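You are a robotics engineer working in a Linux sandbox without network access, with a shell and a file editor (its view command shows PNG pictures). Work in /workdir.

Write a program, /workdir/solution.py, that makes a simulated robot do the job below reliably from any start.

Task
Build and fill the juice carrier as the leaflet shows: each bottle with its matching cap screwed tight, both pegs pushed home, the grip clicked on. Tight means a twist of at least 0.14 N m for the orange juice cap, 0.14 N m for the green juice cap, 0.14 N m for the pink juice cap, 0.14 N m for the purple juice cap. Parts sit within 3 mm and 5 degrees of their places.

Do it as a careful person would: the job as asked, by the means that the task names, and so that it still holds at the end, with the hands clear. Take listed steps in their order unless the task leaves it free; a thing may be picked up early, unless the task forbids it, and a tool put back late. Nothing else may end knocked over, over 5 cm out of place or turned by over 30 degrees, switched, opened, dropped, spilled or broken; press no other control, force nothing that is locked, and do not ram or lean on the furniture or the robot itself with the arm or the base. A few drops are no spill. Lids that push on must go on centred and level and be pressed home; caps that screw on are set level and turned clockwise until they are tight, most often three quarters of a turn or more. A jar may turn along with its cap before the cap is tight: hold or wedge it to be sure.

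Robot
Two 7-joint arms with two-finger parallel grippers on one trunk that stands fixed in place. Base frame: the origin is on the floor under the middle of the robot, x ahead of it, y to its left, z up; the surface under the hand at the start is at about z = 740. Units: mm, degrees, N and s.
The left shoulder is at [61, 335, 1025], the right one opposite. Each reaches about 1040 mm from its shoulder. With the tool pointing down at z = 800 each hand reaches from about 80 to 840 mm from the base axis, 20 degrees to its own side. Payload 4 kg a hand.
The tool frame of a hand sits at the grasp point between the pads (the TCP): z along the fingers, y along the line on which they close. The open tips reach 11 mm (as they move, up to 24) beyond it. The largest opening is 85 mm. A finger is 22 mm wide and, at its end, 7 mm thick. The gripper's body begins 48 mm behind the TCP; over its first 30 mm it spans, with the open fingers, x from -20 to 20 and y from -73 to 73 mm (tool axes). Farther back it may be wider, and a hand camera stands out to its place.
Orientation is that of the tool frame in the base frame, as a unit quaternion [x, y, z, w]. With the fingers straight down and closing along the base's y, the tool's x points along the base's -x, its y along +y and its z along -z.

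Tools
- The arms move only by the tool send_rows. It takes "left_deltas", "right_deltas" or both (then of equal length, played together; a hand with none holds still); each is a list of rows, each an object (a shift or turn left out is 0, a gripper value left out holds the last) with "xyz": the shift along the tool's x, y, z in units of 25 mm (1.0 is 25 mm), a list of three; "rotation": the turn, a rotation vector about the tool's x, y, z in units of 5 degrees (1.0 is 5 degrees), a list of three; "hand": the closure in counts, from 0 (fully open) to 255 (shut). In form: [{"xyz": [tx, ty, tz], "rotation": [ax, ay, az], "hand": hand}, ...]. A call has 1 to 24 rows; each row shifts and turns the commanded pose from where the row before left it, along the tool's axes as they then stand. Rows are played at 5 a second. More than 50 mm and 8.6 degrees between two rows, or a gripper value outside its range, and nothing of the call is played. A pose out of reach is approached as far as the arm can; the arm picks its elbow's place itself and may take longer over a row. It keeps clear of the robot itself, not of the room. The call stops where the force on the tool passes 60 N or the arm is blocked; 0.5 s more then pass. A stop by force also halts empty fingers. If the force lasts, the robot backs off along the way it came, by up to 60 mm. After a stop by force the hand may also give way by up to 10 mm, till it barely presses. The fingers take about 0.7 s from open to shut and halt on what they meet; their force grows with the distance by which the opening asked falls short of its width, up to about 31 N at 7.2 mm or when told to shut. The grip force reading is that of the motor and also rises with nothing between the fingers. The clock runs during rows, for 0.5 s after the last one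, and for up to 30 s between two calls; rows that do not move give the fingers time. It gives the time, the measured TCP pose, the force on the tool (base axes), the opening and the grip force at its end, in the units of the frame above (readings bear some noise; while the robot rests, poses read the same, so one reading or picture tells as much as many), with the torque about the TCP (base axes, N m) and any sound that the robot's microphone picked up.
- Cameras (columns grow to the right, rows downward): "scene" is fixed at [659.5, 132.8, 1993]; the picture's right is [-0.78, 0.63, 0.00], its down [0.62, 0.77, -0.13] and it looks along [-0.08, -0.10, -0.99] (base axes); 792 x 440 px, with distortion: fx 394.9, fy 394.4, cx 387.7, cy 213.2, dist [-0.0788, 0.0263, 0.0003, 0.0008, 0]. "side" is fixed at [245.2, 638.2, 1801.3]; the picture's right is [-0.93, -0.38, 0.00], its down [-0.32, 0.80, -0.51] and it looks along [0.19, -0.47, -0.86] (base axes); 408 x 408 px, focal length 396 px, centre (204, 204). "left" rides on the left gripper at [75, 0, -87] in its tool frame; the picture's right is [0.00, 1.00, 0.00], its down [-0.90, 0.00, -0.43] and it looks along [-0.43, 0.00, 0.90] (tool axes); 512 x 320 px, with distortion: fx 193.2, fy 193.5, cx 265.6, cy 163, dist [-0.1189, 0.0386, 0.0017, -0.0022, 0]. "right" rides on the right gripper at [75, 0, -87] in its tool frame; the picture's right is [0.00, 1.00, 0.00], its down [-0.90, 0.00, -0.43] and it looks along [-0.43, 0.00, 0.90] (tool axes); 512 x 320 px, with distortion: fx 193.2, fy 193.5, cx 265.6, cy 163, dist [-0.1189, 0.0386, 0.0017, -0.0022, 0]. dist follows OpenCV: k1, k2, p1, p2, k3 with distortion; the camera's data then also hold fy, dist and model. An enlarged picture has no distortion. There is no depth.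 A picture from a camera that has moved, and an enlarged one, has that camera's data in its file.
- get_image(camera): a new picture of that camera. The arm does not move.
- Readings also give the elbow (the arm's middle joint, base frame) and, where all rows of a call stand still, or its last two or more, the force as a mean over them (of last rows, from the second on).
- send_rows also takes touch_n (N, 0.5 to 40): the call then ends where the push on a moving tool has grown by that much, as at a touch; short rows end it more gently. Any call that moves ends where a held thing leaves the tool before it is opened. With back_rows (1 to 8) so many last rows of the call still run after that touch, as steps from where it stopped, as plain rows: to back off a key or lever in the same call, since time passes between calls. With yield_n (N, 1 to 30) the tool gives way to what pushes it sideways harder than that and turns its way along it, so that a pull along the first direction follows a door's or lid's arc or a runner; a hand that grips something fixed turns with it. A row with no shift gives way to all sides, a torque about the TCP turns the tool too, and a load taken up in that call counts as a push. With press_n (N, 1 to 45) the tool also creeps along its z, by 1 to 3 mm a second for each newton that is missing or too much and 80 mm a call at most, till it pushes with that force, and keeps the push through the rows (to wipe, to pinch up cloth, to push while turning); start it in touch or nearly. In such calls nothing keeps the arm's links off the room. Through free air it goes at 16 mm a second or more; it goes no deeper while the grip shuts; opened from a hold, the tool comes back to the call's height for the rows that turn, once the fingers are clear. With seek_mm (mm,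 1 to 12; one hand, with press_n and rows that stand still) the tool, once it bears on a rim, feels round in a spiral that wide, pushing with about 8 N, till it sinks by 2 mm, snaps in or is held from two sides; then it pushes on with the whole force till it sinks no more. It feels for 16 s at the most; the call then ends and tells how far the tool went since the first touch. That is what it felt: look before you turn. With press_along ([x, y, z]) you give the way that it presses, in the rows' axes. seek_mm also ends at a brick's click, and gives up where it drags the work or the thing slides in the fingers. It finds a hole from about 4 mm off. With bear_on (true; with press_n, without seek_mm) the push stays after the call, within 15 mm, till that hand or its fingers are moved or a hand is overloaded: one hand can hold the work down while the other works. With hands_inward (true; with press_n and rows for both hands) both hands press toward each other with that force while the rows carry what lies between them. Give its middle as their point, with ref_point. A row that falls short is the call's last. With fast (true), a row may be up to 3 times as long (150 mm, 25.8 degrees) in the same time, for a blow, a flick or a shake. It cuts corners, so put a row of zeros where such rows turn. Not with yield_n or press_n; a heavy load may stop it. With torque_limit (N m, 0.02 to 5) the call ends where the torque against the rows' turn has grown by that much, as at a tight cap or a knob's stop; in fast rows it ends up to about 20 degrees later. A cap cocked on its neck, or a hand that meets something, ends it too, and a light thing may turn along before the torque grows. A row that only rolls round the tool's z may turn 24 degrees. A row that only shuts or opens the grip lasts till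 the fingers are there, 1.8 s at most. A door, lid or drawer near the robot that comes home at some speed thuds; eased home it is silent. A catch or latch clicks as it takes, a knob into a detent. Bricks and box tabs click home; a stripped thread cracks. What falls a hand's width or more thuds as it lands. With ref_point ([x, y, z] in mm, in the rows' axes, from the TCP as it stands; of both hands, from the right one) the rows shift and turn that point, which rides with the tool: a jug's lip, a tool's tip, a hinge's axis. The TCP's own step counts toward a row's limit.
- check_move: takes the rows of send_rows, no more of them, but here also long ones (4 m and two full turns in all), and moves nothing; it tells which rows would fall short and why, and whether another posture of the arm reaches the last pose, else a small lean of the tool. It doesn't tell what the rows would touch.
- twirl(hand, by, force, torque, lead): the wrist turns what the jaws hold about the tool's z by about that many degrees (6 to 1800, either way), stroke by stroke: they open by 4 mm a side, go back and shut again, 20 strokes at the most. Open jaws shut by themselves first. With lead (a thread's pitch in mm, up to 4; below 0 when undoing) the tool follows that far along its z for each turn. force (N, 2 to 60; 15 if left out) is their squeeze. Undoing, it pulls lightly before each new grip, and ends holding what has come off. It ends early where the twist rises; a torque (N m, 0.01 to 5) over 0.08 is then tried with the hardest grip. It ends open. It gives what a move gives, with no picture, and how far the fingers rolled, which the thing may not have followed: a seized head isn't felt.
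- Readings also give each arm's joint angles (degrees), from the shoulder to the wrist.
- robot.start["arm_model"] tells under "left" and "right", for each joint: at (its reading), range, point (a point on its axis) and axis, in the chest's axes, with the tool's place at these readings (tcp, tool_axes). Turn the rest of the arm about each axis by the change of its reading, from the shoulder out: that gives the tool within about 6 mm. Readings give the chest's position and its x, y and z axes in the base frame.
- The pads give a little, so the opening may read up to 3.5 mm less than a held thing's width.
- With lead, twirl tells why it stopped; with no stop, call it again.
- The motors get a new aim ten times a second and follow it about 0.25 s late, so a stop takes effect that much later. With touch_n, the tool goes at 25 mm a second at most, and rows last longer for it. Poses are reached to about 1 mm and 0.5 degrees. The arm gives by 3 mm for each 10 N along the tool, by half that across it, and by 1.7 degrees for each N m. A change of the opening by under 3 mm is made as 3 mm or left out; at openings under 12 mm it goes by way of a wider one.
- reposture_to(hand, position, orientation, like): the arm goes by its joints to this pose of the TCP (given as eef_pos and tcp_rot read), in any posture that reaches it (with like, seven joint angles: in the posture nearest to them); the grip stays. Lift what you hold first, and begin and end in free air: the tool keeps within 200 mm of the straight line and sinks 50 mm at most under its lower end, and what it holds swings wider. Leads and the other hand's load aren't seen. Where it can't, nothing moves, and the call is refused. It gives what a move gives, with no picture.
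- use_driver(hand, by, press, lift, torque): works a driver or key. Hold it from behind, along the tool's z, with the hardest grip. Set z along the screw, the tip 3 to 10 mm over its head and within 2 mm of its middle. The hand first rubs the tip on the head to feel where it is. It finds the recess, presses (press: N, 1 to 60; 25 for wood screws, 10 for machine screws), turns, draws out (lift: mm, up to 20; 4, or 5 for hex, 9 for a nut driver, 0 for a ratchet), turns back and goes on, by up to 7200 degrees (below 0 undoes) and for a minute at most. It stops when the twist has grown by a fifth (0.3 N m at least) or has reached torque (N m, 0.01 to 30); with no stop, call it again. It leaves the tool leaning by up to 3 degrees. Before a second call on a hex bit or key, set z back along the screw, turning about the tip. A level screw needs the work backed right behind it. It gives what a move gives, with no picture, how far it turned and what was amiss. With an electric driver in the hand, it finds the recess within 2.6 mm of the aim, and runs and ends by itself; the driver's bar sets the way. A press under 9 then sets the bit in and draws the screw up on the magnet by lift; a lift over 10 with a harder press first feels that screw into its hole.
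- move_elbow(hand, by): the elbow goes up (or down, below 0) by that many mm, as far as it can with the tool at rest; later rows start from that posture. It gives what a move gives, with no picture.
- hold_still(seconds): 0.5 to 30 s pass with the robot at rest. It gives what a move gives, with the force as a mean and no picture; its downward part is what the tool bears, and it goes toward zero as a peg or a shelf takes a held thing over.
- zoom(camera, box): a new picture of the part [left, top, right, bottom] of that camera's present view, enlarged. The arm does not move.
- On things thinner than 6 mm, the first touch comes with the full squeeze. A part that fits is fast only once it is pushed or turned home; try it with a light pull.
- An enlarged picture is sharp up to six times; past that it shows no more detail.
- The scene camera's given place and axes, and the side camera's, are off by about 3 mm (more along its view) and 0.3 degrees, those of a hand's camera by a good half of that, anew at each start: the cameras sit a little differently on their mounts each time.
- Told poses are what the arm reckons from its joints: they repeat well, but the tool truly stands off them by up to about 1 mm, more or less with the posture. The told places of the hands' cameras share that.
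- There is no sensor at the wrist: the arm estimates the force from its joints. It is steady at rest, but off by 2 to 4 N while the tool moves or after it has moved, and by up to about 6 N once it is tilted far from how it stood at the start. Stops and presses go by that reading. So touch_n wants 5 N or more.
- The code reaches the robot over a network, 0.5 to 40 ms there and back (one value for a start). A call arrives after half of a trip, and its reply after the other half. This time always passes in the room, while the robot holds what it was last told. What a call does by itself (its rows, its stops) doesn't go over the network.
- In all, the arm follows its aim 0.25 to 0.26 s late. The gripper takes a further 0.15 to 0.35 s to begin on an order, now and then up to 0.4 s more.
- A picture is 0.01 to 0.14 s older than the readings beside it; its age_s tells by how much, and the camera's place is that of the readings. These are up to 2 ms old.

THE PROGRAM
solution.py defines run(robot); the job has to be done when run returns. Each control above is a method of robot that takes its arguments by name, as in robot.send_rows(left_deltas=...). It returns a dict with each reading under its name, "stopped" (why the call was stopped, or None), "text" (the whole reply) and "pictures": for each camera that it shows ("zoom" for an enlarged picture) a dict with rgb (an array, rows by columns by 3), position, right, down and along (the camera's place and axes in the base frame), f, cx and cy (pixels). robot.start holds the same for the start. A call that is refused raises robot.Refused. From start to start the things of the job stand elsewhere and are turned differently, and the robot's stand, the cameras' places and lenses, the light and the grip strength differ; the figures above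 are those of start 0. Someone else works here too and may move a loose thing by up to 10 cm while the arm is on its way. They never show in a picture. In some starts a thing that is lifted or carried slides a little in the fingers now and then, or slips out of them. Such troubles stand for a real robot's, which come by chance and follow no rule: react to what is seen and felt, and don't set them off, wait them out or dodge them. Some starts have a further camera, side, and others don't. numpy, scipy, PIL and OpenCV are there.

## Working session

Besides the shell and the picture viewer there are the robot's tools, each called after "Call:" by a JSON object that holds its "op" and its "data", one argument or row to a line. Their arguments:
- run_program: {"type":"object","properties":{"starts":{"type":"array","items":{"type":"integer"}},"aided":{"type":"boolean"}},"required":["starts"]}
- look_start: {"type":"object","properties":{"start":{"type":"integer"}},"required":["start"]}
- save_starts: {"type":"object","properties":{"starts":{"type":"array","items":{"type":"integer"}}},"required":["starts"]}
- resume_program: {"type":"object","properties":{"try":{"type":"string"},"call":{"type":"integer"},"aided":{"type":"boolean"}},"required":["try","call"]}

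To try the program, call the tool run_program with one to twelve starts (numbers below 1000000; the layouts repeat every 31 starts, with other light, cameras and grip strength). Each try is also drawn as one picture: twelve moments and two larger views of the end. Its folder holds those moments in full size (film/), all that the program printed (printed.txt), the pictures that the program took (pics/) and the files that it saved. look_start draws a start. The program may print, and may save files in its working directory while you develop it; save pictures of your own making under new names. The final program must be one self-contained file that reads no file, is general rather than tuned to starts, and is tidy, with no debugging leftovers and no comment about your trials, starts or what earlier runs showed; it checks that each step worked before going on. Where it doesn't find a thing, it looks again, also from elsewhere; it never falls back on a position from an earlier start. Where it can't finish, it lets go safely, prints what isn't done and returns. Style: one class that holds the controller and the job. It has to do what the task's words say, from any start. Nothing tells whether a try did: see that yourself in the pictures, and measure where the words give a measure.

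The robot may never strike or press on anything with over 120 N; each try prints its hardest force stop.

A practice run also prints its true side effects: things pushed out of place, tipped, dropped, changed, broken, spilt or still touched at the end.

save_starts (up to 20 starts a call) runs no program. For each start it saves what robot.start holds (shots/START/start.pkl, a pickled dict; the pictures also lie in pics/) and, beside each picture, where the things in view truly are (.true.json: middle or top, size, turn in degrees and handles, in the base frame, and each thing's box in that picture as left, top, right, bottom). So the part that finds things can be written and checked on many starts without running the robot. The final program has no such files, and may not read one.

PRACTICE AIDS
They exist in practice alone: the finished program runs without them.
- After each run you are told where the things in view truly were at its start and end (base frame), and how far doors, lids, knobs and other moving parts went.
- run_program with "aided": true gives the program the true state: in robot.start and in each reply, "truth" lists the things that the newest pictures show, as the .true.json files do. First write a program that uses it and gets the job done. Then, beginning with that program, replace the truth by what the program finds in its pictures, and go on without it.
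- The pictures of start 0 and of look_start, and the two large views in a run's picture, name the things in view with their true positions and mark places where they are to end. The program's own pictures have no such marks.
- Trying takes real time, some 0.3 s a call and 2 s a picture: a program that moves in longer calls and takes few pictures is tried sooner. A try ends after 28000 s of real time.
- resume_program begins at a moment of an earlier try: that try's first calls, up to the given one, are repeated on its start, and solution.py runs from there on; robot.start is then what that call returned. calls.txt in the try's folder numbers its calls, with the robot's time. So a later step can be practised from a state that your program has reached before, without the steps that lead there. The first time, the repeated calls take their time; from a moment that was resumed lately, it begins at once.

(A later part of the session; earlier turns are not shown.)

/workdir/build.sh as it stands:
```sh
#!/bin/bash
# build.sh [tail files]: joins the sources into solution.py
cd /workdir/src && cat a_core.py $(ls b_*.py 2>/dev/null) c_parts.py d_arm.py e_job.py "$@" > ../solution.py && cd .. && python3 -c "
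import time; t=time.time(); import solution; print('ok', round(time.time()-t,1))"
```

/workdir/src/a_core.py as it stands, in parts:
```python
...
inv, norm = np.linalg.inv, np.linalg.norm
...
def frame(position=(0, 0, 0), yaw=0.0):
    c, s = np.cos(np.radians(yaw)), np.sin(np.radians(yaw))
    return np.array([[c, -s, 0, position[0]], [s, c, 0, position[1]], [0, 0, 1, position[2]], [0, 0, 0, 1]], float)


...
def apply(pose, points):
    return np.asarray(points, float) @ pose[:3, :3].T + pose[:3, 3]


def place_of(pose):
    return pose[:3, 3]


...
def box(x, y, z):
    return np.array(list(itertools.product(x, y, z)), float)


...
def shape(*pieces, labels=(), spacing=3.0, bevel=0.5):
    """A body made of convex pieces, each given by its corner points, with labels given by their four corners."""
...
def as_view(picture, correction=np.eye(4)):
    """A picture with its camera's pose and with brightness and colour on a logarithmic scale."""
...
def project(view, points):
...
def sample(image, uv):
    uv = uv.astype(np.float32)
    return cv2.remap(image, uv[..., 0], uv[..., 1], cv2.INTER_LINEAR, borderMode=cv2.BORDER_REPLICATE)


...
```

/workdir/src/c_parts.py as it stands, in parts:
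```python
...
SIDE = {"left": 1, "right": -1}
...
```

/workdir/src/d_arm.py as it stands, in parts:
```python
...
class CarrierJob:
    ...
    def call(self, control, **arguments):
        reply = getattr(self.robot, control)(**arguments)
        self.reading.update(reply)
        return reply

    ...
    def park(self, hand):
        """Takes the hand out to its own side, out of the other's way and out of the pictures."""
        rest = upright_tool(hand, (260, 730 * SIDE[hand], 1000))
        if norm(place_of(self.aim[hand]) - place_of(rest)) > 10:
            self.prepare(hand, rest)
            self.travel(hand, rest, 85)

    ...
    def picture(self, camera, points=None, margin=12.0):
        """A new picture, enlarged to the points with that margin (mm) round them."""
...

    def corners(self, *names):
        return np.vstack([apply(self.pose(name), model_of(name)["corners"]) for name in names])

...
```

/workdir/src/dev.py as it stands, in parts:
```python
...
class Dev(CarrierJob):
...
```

View /workdir/tmp/a.png

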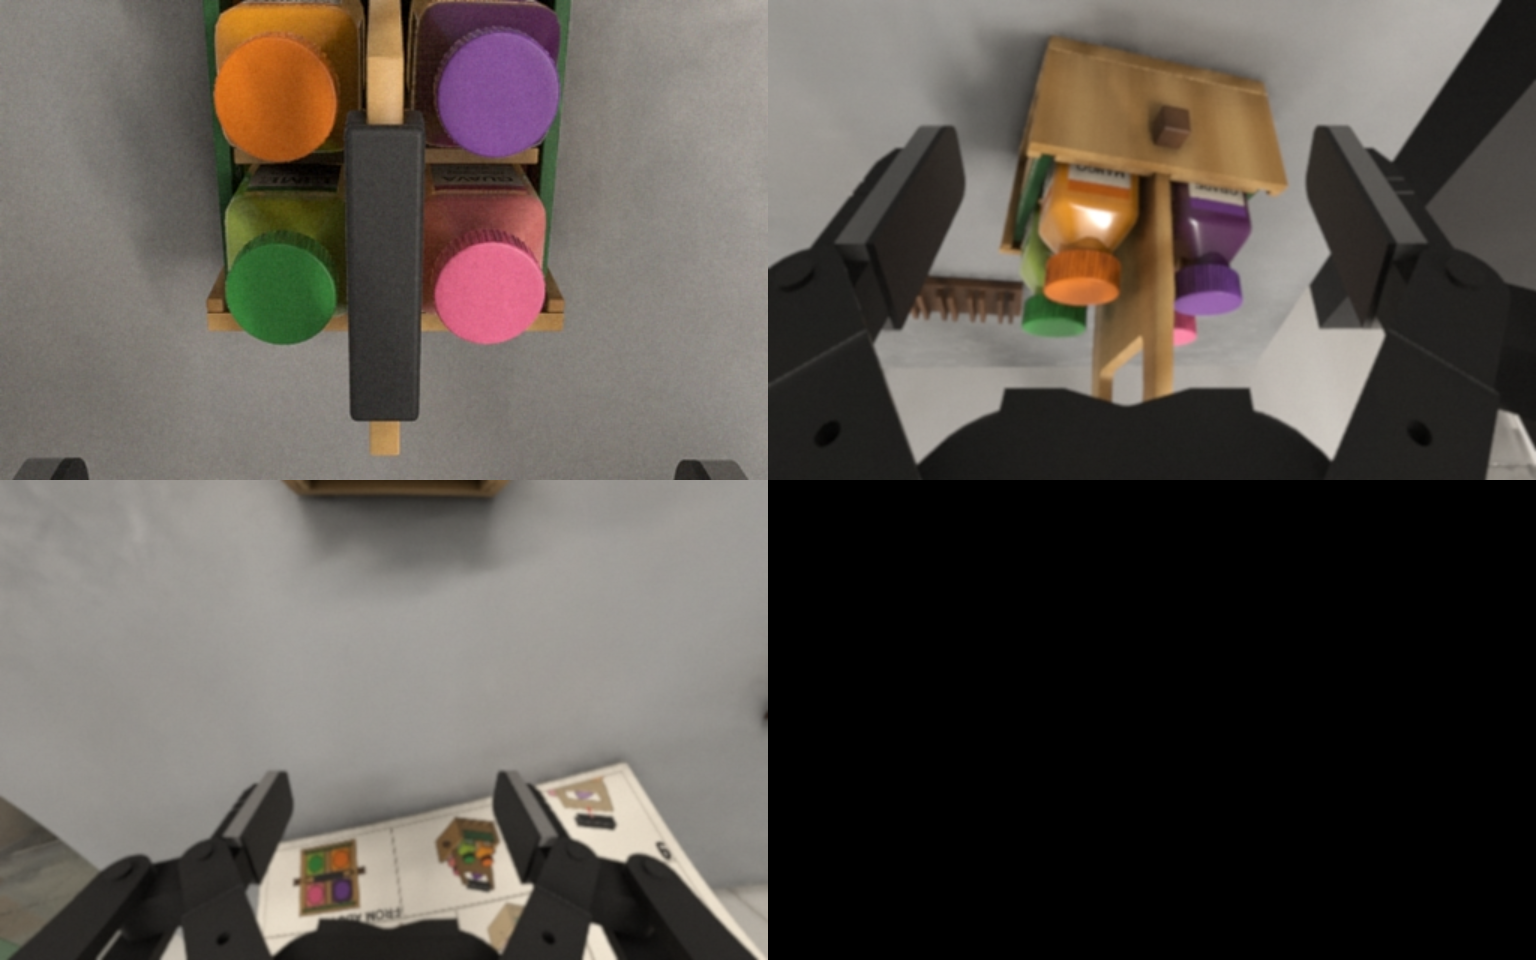

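```bash
cd /workdir
cat > src/b_find.py <<'EOF'


# ------------------------------------------------------------------ finding things

def top_view(views, low, high, level, scale):
    """Pictures from one place, redrawn as one that looks straight down on that part of the table."""
    eye = place_of(views[0]["pose"])
    x, y = np.meshgrid(*[np.arange(high[k] - scale / 2, low[k], -scale) for k in (0, 1)], indexing="ij")
    points = np.dstack([x, y, np.full_like(x, level)])
    rgb, known = np.zeros(points.shape, np.float32), np.zeros(x.shape, bool)
    for view in views:
        uv = project(view, points)
        local = apply(inv(view["pose"]), points)
        inside = (uv > 1).all(2) & (uv < np.array(view["rgb"].shape[1::-1]) - 2).all(2)
        inside &= norm(local[..., :2], axis=2) < 2 * local[..., 2]
        part = sample(view["rgb"].astype(np.float32), uv)
        if (inside & known).any():
            part *= rgb[inside & known].mean(0) / part[inside & known].mean(0)
        rgb[inside], known = part[inside], known | inside
    rgb[~known] = np.median(rgb[known], axis=0)
    return as_view({"rgb": rgb.clip(0, 255).astype(np.uint8), "position": eye, "right": -Y, "down": -X, "along": -Z,
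                    "f": (eye[2] - level) / scale, "cx": (high[1] - eye[1]) / scale, "cy": (high[0] - eye[0]) / scale,
                    "points": points, "known": known, "scale": scale})
EOF
python3 - <<'EOF'
s=open('/workdir/src/d_arm.py').read()
a=s.index("    def corners(self")
s=s[:a]+'''    def overview(self):
        """A sharp view of the whole table, pieced together from enlarged pictures of the scene camera."""
        for hand in SIDE:
            self.park(hand)
        views = [self.picture("scene")]
        size = np.array(views[0]["rgb"].shape[1::-1])
        tile = size * min(1, 1.25 * views[0]["f"] / (views[0]["pose"][2, 3] - self.table))
        uv = project(views[0], box(np.arange(300, 1000, 25), np.arange(-680, 700, 25), (self.table, self.table + 80)))
        uv = uv[(uv > 0).all(1) & (uv < size).all(1)]
        low, high = np.minimum(uv.min(0), size - tile), np.maximum(uv.max(0) - tile, 0)
        counts = np.ceil((high - low).clip(0) / (0.92 * tile)).astype(int) + 1
        for corner in itertools.product(*[np.linspace(low[k], high[k], counts[k]) for k in (0, 1)]):
            if ((uv > corner) & (uv < corner + tile)).all(1).any():
                corners = np.r_[corner, corner + tile].astype(int).tolist()
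                views.append(as_view(self.call("zoom", camera="scene", box=corners)["pictures"]["zoom"]))
        return top_view(views, (200, -800), (1250, 800), self.table, 1.25)

'''+s[a:]
open('/workdir/src/d_arm.py','w').write(s)
EOF
cat > src/x.py <<'EOF'

def run(robot):
    j = Dev(robot)
    j.things["dummy cap"] = frame((900, 0, 740))
    v = j.overview()
    print(j.ncalls, j.reading["left_joint angles"], j.reading["right_joint angles"], j.reading["left_elbow"])
    cv2.imwrite("top.png", v["rgb"][:, :, ::-1])
    pickle.dump({"view": {k: x for k, x in v.items() if k not in ("tones", "points")}, "truth": j.call("get_image", camera="scene")["truth"]}, open("top.pkl", "wb"))
EOF
./build.sh dev.py x.py
```

```text
ok 1.3
```

Call:
{"op": "run_program", "data": {
  "starts": [3,7],
  "aided": true
}}

```text
start 3: the program ran to its end; ended at 22 s after 10 calls; force stops 0; side effects: none; picture: runs/029_start3/film.png
truly, at the start (base frame, mm): carrier base middle [641.0, 122.0, 779.0], turned 173.0 degrees; plain slat middle [626.0, 298.0, 767.0], turned -82.0 degrees; green slat middle [591.0, 293.0, 767.0], turned -82.0 degrees; plain slat middle [695.0, 308.0, 767.0], turned -82.0 degrees; green slat middle [660.0, 303.0, 767.0], turned -82.0 degrees; cross divider middle [730.0, 313.0, 782.0], turned -82.0 degrees; handle board middle [769.0, 319.0, 844.0], turned -82.0 degrees; locking peg middle [539.0, 465.0, 748.0], turned 62.0 degrees; locking peg middle [616.0, 415.0, 748.0], turned -18.0 degrees; mango juice bottle middle [558.0, -50.0, 799.0], turned 87.0 degrees; lime juice bottle middle [778.0, 121.0, 799.0], turned -115.0 degrees; guava juice bottle middle [623.0, -233.0, 799.0], turned -162.0 degrees; grape juice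 bottle middle [555.0, -134.0, 799.0], turned 77.0 degrees; orange juice cap middle [736.0, -71.0, 747.0], turned -88.0 degrees; green juice cap middle [418.0, -35.0, 747.0], turned 57.0 degrees; pink juice cap middle [725.0, -280.0, 747.0], turned -73.0 degrees
truly, at the end (base frame, mm): carrier base middle [641.0, 122.0, 779.0], turned 173.0 degrees; plain slat middle [626.0, 298.0, 767.0], turned -82.0 degrees; green slat middle [591.0, 293.0, 767.0], turned -82.0 degrees; plain slat middle [695.0, 308.0, 767.0], turned -82.0 degrees; green slat middle [660.0, 303.0, 767.0], turned -82.0 degrees; cross divider middle [730.0, 313.0, 782.0], turned -82.0 degrees; handle board middle [769.0, 319.0, 844.0], turned -82.0 degrees; locking peg middle [539.0, 465.0, 748.0], turned 62.0 degrees; locking peg middle [616.0, 415.0, 748.0], turned -18.0 degrees; mango juice bottle middle [558.0, -50.0, 799.0], turned 87.0 degrees; lime juice bottle middle [778.0, 121.0, 799.0], turned -115.0 degrees; guava juice bottle middle [623.0, -233.0, 799.0], turned -162.0 degrees; grape juice bottle middle [555.0, -134.0, 799.0], turned 77.0 degrees; orange juice cap middle [736.0, -71.0, 747.0], turned -88.0 degrees; green juice cap middle [418.0, -35.0, 747.0], turned 57.0 degrees; pink juice cap middle [725.0, -280.0, 747.0], turned -73.0 degrees
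   reposture left [ 0. 17.  0. 78.  0. 85. 15.] [0.2, 17.4, 1.3, 77.4, -0.5, 85.2, 16.1] None []
9 [-43.8, 22.1, 28.2, 89.6, -10.8, 70.8, 25.9] [-42.5, 22.5, 30.8, 89.8, -11.9, 71.2, 26.9] [171.7, 446.0, 1413.1]

start 7: the program ran to its end; ended at 16 s after 10 calls; force stops 0; side effects: none; picture: runs/029_start7/film.png
truly, at the start (base frame, mm): carrier base middle [690.0, 71.0, 779.0], turned 93.0 degrees; plain slat middle [628.0, 249.0, 767.0], turned -77.0 degrees; green slat middle [594.0, 241.0, 767.0], turned -77.0 degrees; plain slat middle [696.0, 265.0, 767.0], turned -77.0 degrees; green slat middle [662.0, 257.0, 767.0], turned -77.0 degrees; cross divider middle [730.0, 273.0, 782.0], turned -77.0 degrees; handle board middle [769.0, 282.0, 844.0], turned -77.0 degrees; locking peg middle [618.0, 409.0, 748.0], turned 111.0 degrees; locking peg middle [713.0, 428.0, 748.0], turned -94.0 degrees; mango juice bottle middle [761.0, -165.0, 799.0], turned -12.0 degrees; lime juice bottle middle [414.0, -248.0, 799.0], turned 23.0 degrees; guava juice bottle middle [743.0, -82.0, 799.0], turned -79.0 degrees; grape juice bottle middle [535.0, -199.0, 799.0], turned -3.0 degrees; orange juice cap middle [442.0, -467.0, 747.0], turned 179.0 degrees; green juice cap middle [440.0, 38.0, 747.0], turned -64.0 degrees; pink juice cap middle [657.0, -106.0, 747.0], turned 19.0 degrees
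truly, at the end (base frame, mm): carrier base middle [690.0, 71.0, 779.0], turned 93.0 degrees; plain slat middle [628.0, 249.0, 767.0], turned -77.0 degrees; green slat middle [594.0, 241.0, 767.0], turned -77.0 degrees; plain slat middle [696.0, 265.0, 767.0], turned -77.0 degrees; green slat middle [662.0, 257.0, 767.0], turned -77.0 degrees; cross divider middle [730.0, 273.0, 782.0], turned -77.0 degrees; handle board middle [769.0, 282.0, 844.0], turned -77.0 degrees; locking peg middle [618.0, 409.0, 748.0], turned 111.0 degrees; locking peg middle [713.0, 428.0, 748.0], turned -94.0 degrees; mango juice bottle middle [761.0, -165.0, 799.0], turned -12.0 degrees; lime juice bottle middle [414.0, -248.0, 799.0], turned 23.0 degrees; guava juice bottle middle [743.0, -82.0, 799.0], turned -79.0 degrees; grape juice bottle middle [535.0, -199.0, 799.0], turned -3.0 degrees; orange juice cap middle [442.0, -467.0, 747.0], turned 179.0 degrees; green juice cap middle [440.0, 38.0, 747.0], turned -64.0 degrees; pink juice cap middle [657.0, -106.0, 747.0], turned 19.0 degrees
9 [-74.9, 22.1, -16.4, 88.4, 6.5, 70.2, 9.2] [-47.3, 21.6, 23.5, 89.7, -8.9, 70.5, 23.7] [95.9, 482.9, 1414.9]
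```

```bash
cd /workdir; ls; wc -l src/*; cat build.sh; cat src/a_core.py src/b_find.py
```

```text
build.sh
dv.py
explib.py
geo.py
pics
runs
sheet.py
shots
solution.py
src
start0
t1.py
t2.py
t3.py
t4.py
t5.py
t6.py
tmp
vis.py
  296 src/a_core.py
   23 src/b_find.py
  100 src/c_parts.py
  344 src/d_arm.py
   79 src/dev.py
  276 src/e_job.py
    8 src/x.py
 1126 total
#!/bin/bash
# build.sh [tail files]: joins the sources into solution.py
cd /workdir/src && cat a_core.py $(ls b_*.py 2>/dev/null) c_parts.py d_arm.py e_job.py "$@" > ../solution.py && cd .. && python3 -c "
import time; t=time.time(); import solution; print('ok', round(time.time()-t,1))"
"""Builds and fills the juice carrier.

Lengths are in mm, angles in degrees, forces in N. A pose is a 4x4 matrix in the robot's base frame.
"""
import itertools

import cv2
import numpy as np
from scipy.optimize import least_squares
from scipy.spatial import ConvexHull
from scipy.spatial.transform import Rotation

X, Y, Z = np.eye(3)
inv, norm = np.linalg.inv, np.linalg.norm


# ------------------------------------------------------------------ poses

def frame(position=(0, 0, 0), yaw=0.0):
    c, s = np.cos(np.radians(yaw)), np.sin(np.radians(yaw))
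    return np.array([[c, -s, 0, position[0]], [s, c, 0, position[1]], [0, 0, 1, position[2]], [0, 0, 0, 1]], float)


def turn(rotvec):
    pose = np.eye(4)
    pose[:3, :3] = cv2.Rodrigues(np.radians(np.asarray(rotvec, float)))[0]
    return pose


def apply(pose, points):
    return np.asarray(points, float) @ pose[:3, :3].T + pose[:3, 3]


def place_of(pose):
    return pose[:3, 3]


def yaw_of(pose):
    return np.degrees(np.arctan2(pose[1, 0] - pose[0, 1], pose[0, 0] + pose[1, 1]))


def rotvec_of(pose):
    return Rotation.from_matrix(pose[:3, :3]).as_rotvec(degrees=True)


def moved(pose, axes, step):
    """The pose after a shift (step[:3]) and a turn (step[3:]) in the given axes."""
    return axes @ frame(step[:3]) @ turn(step[3:]) @ inv(axes) @ pose


def unit(v):
    return v / np.maximum(norm(v, axis=-1, keepdims=True), 1e-9)


def wrap(angle, period=360):
    return (angle + period / 2) % period - period / 2


# ------------------------------------------------------------------ shapes

def box(x, y, z):
    return np.array(list(itertools.product(x, y, z)), float)


def plate(outline, thickness):
    return np.array([(x, y, z) for x, z in outline for y in (-thickness / 2, thickness / 2)], float)


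def ring(radius, z, half=0.0, n=24):
    """A circle, or with half > 0 a square with corners of that radius."""
    angle = (np.arange(n) + 0.5) * 2 * np.pi / n
    c, s = np.cos(angle), np.sin(angle)
    r = radius / np.cos(np.pi / n / 1.5)
    return np.c_[r * c + half * np.sign(c), r * s + half * np.sign(s), np.full(n, z)]


def mirrored(*pieces, axis=0):
    return [piece * (1 - 2 * np.eye(3)[axis] * flip) for piece in pieces for flip in (0, 1)]


def edge_rows(a, b, n1, n2, spacing):
    """Points along an edge, each with the edge's direction and the normals of its two faces."""
    n = max(1, int(norm(b - a) / spacing))
    return [[a + (b - a) * (t + 0.5) / n, unit(b - a), n1, n2] for t in range(n)]


def hull_edges(hull, spacing):
    rows = []
    for i, neighbours in enumerate(hull.neighbors):
        for j in neighbours[neighbours > i]:
            n1, n2 = hull.equations[i, :3], hull.equations[j, :3]
            if n1 @ n2 < 0.9999:
                rows += edge_rows(*hull.points[np.intersect1d(hull.simplices[i], hull.simplices[j])], n1, n2, spacing)
    return np.array(rows)


def hull_skin(hull, spacing):
    """Points all over the surface, about that far apart."""
    points = []
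    for a, b, c in hull.points[hull.simplices]:
        n = int(1.5 * max(norm(b - a), norm(c - a)) / spacing) + 1
        u, v = np.triu_indices(n + 1)
        points.append(a + np.outer(u, b - a) / n + np.outer(n - v, c - a) / n)
    points = np.vstack(points)
    return points[np.unique(np.floor(points / spacing), axis=0, return_index=True)[1]]


def shape(*pieces, labels=(), spacing=3.0, bevel=0.5):
    """A body made of convex pieces, each given by its corner points, with labels given by their four corners."""
    hulls = [ConvexHull(piece) for piece in pieces]
    planes = [np.unique(hull.equations.round(5), axis=0) for hull in hulls]
    edges = []
    for k, hull in enumerate(hulls):
        rows = hull_edges(hull, spacing)
        for other in planes[:k] + planes[k + 1:]:
            rows = rows[(rows[:, 0] @ other[:, :3].T + other[:, 3]).max(1) > 0.4]
        edges.append(rows)
    for label in labels:
        normal = unit(np.cross(label[1] - label[0], label[2] - label[1]))
        edges += [edge_rows(label[k - 1], label[k], normal, normal, spacing) for k in range(4)]
    corners = np.vstack(pieces)
    return {"pieces": pieces, "planes": planes, "edges": np.vstack(edges), "bevel": bevel, "corners": corners,
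            "skin": np.vstack([hull_skin(hull, 2 * spacing) for hull in hulls]),
            "bounds": np.array([corners.min(0), corners.max(0)])}


def gripper_boxes(gap):
    """The gripper with its camera and wrist, as boxes (lowest and highest corner) in the tool frame."""
    h = gap / 2
    tip = np.sqrt(57.15 ** 2 - (h - 5.5) ** 2) - 33
    knuckle = 64 + 0.22 * h
    finger = [[(-11, h, tip - 7), (11, h + 7.5, tip)], [(-11, h, tip - 40), (11, h + 14, tip - 7)],
              [(-18, h, -60), (18, h + 14, tip - 38)]]
    depths, widths = np.linspace(tip - 41, -62, 6), np.linspace(min(h + 28, knuckle), knuckle, 6)
    finger += [[(-14, h, depths[k + 1]), (14, widths[k + 1], depths[k])] for k in range(5)]
    other = [[(a[0], -b[1], a[2]), (b[0], -a[1], b[2])] for a, b in finger]
    body = [[(-14, -knuckle, -80), (14, knuckle, -62)], [(-20, -43, -100), (20, 43, -48)],
            [(-54, -14, -122), (0, 14, -80)], [(0, -14, -130), (102, 14, -78)],
            [(-38, -22, -150), (38, 22, -92)], [(-22, -38, -150), (22, 38, -92)],
            [(0, -45, -172), (80, 45, -140)], [(-44, -44, -355), (44, 44, -140)]]
    return np.array(finger + other + body, float)


def box_distance(points, bounds):
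    """Smallest distance from the points to the boxes; below zero where a point is inside."""
    if not len(points):
        return np.inf
    beyond = np.abs(points[:, None] - bounds.mean(1)) - (bounds[:, 1] - bounds[:, 0]) / 2
    return (norm(np.maximum(beyond, 0), axis=2) + np.minimum(beyond.max(2), 0)).min()


# ------------------------------------------------------------------ pictures

def as_view(picture, correction=np.eye(4)):
    """A picture with its camera's pose and with brightness and colour on a logarithmic scale."""
    pose = frame(picture["position"])
    pose[:3, :3] = Rotation.from_matrix(np.c_[picture["right"], picture["down"], picture["along"]]).as_matrix()
    r, g, b = np.log(cv2.GaussianBlur(picture["rgb"].astype(np.float32), (0, 0), 1.0) + 25).transpose(2, 0, 1)
    tones = np.dstack([0.25 * (r + g + b), r - b, 1.2 * g - 0.6 * (r + b)])
    return {**picture, "pose": correction @ pose, "tones": tones, "covers": []}


def project(view, points):
    p = apply(inv(view["pose"]), points)
    depth = np.maximum(p[..., 2], 1.0)
    x, y = p[..., 0] / depth, p[..., 1] / depth
    if "dist" in view:
        k1, k2, p1, p2, _ = view["dist"]
        r2 = x * x + y * y
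        k = 1 + k1 * r2 + k2 * r2 * r2
        x, y = x * k + 2 * p1 * x * y + p2 * (r2 + 2 * x * x), y * k + p1 * (r2 + 2 * y * y) + 2 * p2 * x * y
    return np.stack([view["cx"] + view["f"] * x, view["cy"] + view.get("fy", view["f"]) * y], -1) - 0.5


def sample(image, uv):
    uv = uv.astype(np.float32)
    return cv2.remap(image, uv[..., 0], uv[..., 1], cv2.INTER_LINEAR, borderMode=cv2.BORDER_REPLICATE)


def hidden(points, eye, model, pose):
    """Which of the points the body hides from the eye."""
    back = inv(pose)
    start = apply(back, points)
    way = apply(back, eye) - start
    result = np.zeros(len(points), bool)
    for planes in model["planes"]:
        offset, rate = start @ planes[:, :3].T + planes[:, 3], way @ planes[:, :3].T
        t = -offset / np.where(np.abs(rate) < 1e-9, 1e-9, rate)
        enter = np.where(rate <= -1e-9, t, 0).max(1).clip(0)
        leave = np.where(rate > -1e-9, t, 1).min(1).clip(None, 1)
        result |= enter < leave
    return result


def visible_edges(view, model, pose, others):
    """Points and directions of the outline and the sharp edges that the picture should show."""
    eye = place_of(view["pose"])
    point = apply(pose, model["edges"][:, 0])
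    along, n1, n2 = (model["edges"][:, 1:] @ pose[:3, :3].T).transpose(1, 0, 2)
    sight = unit(eye - point)
    f1, f2, bend = (n1 * sight).sum(1), (n2 * sight).sum(1), (n1 * n2).sum(1)
    outline = f1 * f2 <= 0
    keep = outline | ((f1 > 0.12) & (f2 > 0.12) & ((bend < 0.5) | (bend > 0.9999)))
    keep &= np.abs((along * sight).sum(1)) < 0.98
    outward = unit(n1 + n2)
    across = unit(np.cross(along, sight))
    across *= np.sign((across * outward).sum(1))[:, None]
    point = point + model["bevel"] * (np.where(outline[:, None], across, outward) - (n1 + n2) / (1 + bend)[:, None])
    point, along, outward = point[keep], along[keep], outward[keep]
    uv = project(view, point)
    height, width = view["rgb"].shape[:2]
    keep = (uv > 3).all(1) & (uv < (width - 4, height - 4)).all(1) & ((point - eye) @ view["pose"][:3, 2] > 20)
    for body, place in [(model, pose), *others, *view["covers"]]:
        keep[keep] = ~hidden(point[keep] + (0.5 * model["bevel"] + 0.3) * outward[keep], eye, body, place)
    return point[keep], along[keep]


def edge_profiles(view, point, along, reach):
    """Strength of the picture's edges on a line across each model edge, in half pixels."""
    uv = project(view, point)
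    tangent = unit(project(view, point + 0.1 * along) - uv)
    normal = tangent[:, ::-1] * (1, -1)
    line = uv[:, None] + np.arange(-reach - 1, reach + 1.1, 0.5)[None, :, None] * normal[:, None]
    tones = sum(sample(view["tones"], line + s * tangent[:, None]) for s in (-2, 0, 2)) / 3
    return uv, normal, norm(tones[:, 4:] - tones[:, :-4], axis=2) / 2


def nearest_peaks(strength, expected, window):
    """Offset (pixels) and worth (0 to 1) of the best edge near the expected offset on each line."""
    middle = strength.shape[1] // 2
    left, centre, right = strength[:, :-2], strength[:, 1:-1], strength[:, 2:]
    offset = (np.arange(1, strength.shape[1] - 1) - middle) / 2
    offset = offset + 0.25 * (left - right) / np.minimum(left - 2 * centre + right, -1e-9)
    worth = np.where((centre >= left) & (centre > right), centre / (centre + 0.03), 0)
    best = (worth * np.exp(-0.5 * ((offset - expected[:, None]) / window).clip(-9, 9) ** 2)).argmax(1)
    rows = np.arange(len(best))
    return np.where(worth[rows, best] > 0, offset[rows, best], middle), worth[rows, best]


def best_step(flow, strength, state, scatter, rng):
    """Random search, coarse to fine, for the step that puts most model edges on picture edges."""
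    pick = rng.permutation(len(flow))[:300]
    flow, worth = flow[pick], (strength / (strength + 0.03))[pick].astype(np.float32)
    middle = worth.shape[1] // 2
    steps = np.vstack([np.zeros(6), 1.2 * scatter * rng.standard_normal((3000, 6))])
    size = scatter * norm(flow, axis=1).mean()
    for shrink in (0.35, 0.17, 0.08, 0.04, 0.02):
        blur = max(0.7, 0.8 * shrink * size)
        table = cv2.GaussianBlur(cv2.dilate(worth, np.ones((1, 2 * int(blur) + 1))), (0, 1), 1.5 * blur)
        table -= table.mean(1, keepdims=True)
        table[:, [0, -1]] = 0
        index = np.rint(middle + 2 * steps @ flow.T).astype(int).clip(0, 2 * middle)
        score = table[np.arange(len(flow)), index].mean(1) - 0.002 * ((steps + state) ** 2).sum(1)
        elite = steps[np.argsort(-score)[:30]]
        steps = np.vstack([elite, np.repeat(elite, 25, 0) + shrink * scatter * rng.standard_normal((750, 6))])
    return elite[0]


def fit(model, pose, views, spread, axes=None, others=()):
    """The pose near the given one at which the model's edges lie on the pictures' edges.

    spread is the expected error, as shifts and turns in the given axes (the body's own if left out).
    The result's support is the share of the edges that were found.
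    """
    axes = pose if axes is None else axes
    spread = np.asarray(spread, float)
    rng = np.random.default_rng(0)
    state = np.zeros(6)
    for scatter in (1.0, 0.3, 0.0, 0.0):
        now = moved(pose, axes, state * spread)
        nudges = [moved(pose, axes, (state + 0.01 * e) * spread) @ inv(now) for e in np.eye(6)]
        parts = []
        for view in views:
            point, along = visible_edges(view, model, now, others)
            if len(point):
                uv = project(view, point)
                flow = np.stack([project(view, apply(nudge, point)) - uv for nudge in nudges], 2) / 0.01
                parts.append((view, point, along, flow))
        if sum(len(part[1]) for part in parts) < 12:
            return {"pose": pose, "support": 0.0, "count": 0, "matches": []}
        reach = int(min(70, 6 + 2.5 * scatter * max(norm(part[3], axis=(1, 2)).mean() for part in parts)))
        probes = [edge_profiles(view, point, along, reach) for view, point, along, _ in parts]
        flow = np.vstack([np.einsum("nk,nkj->nj", probe[1], part[3]) for probe, part in zip(probes, parts)])
        strength = np.vstack([probe[2] for probe in probes])
        step = best_step(flow, strength, state, scatter, rng) if scatter else np.zeros(6)
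        for window in (2.0, 1.5, 1.0, 1.0, 1.0):
            found, worth = nearest_peaks(strength, flow @ step, window)
            weight = 0.5 * worth ** 2 / (1 + ((found - flow @ step) / (0.7 * window)) ** 2) ** 2
            step = np.linalg.solve(flow.T @ (flow * weight[:, None]) + np.eye(6), flow.T @ (weight * found) - state)
        state = state + step
    hit = (np.abs(found - flow @ step) < 1.0) & (worth > 0.25)
    cuts = np.cumsum([len(part[1]) for part in parts])[:-1]
    matches = [(part[0], apply(inv(now), part[1]), probe[0] + f[:, None] * probe[1], probe[1], w)
               for part, probe, f, w in zip(parts, probes, np.split(found, cuts), np.split(weight, cuts))]
    return {"pose": moved(pose, axes, state * spread), "support": hit.mean(), "count": len(hit), "matches": matches}



# ------------------------------------------------------------------ finding things

def top_view(views, low, high, level, scale):
    """Pictures from one place, redrawn as one that looks straight down on that part of the table."""
    eye = place_of(views[0]["pose"])
    x, y = np.meshgrid(*[np.arange(high[k] - scale / 2, low[k], -scale) for k in (0, 1)], indexing="ij")
    points = np.dstack([x, y, np.full_like(x, level)])
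    rgb, known = np.zeros(points.shape, np.float32), np.zeros(x.shape, bool)
    for view in views:
        uv = project(view, points)
        local = apply(inv(view["pose"]), points)
        inside = (uv > 1).all(2) & (uv < np.array(view["rgb"].shape[1::-1]) - 2).all(2)
        inside &= norm(local[..., :2], axis=2) < 2 * local[..., 2]
        part = sample(view["rgb"].astype(np.float32), uv)
        if (inside & known).any():
            part *= rgb[inside & known].mean(0) / part[inside & known].mean(0)
        rgb[inside], known = part[inside], known | inside
    rgb[~known] = np.median(rgb[known], axis=0)
    return as_view({"rgb": rgb.clip(0, 255).astype(np.uint8), "position": eye, "right": -Y, "down": -X, "along": -Z,
                    "f": (eye[2] - level) / scale, "cx": (high[1] - eye[1]) / scale, "cy": (high[0] - eye[0]) / scale,
                    "points": points, "known": known, "scale": scale})
```

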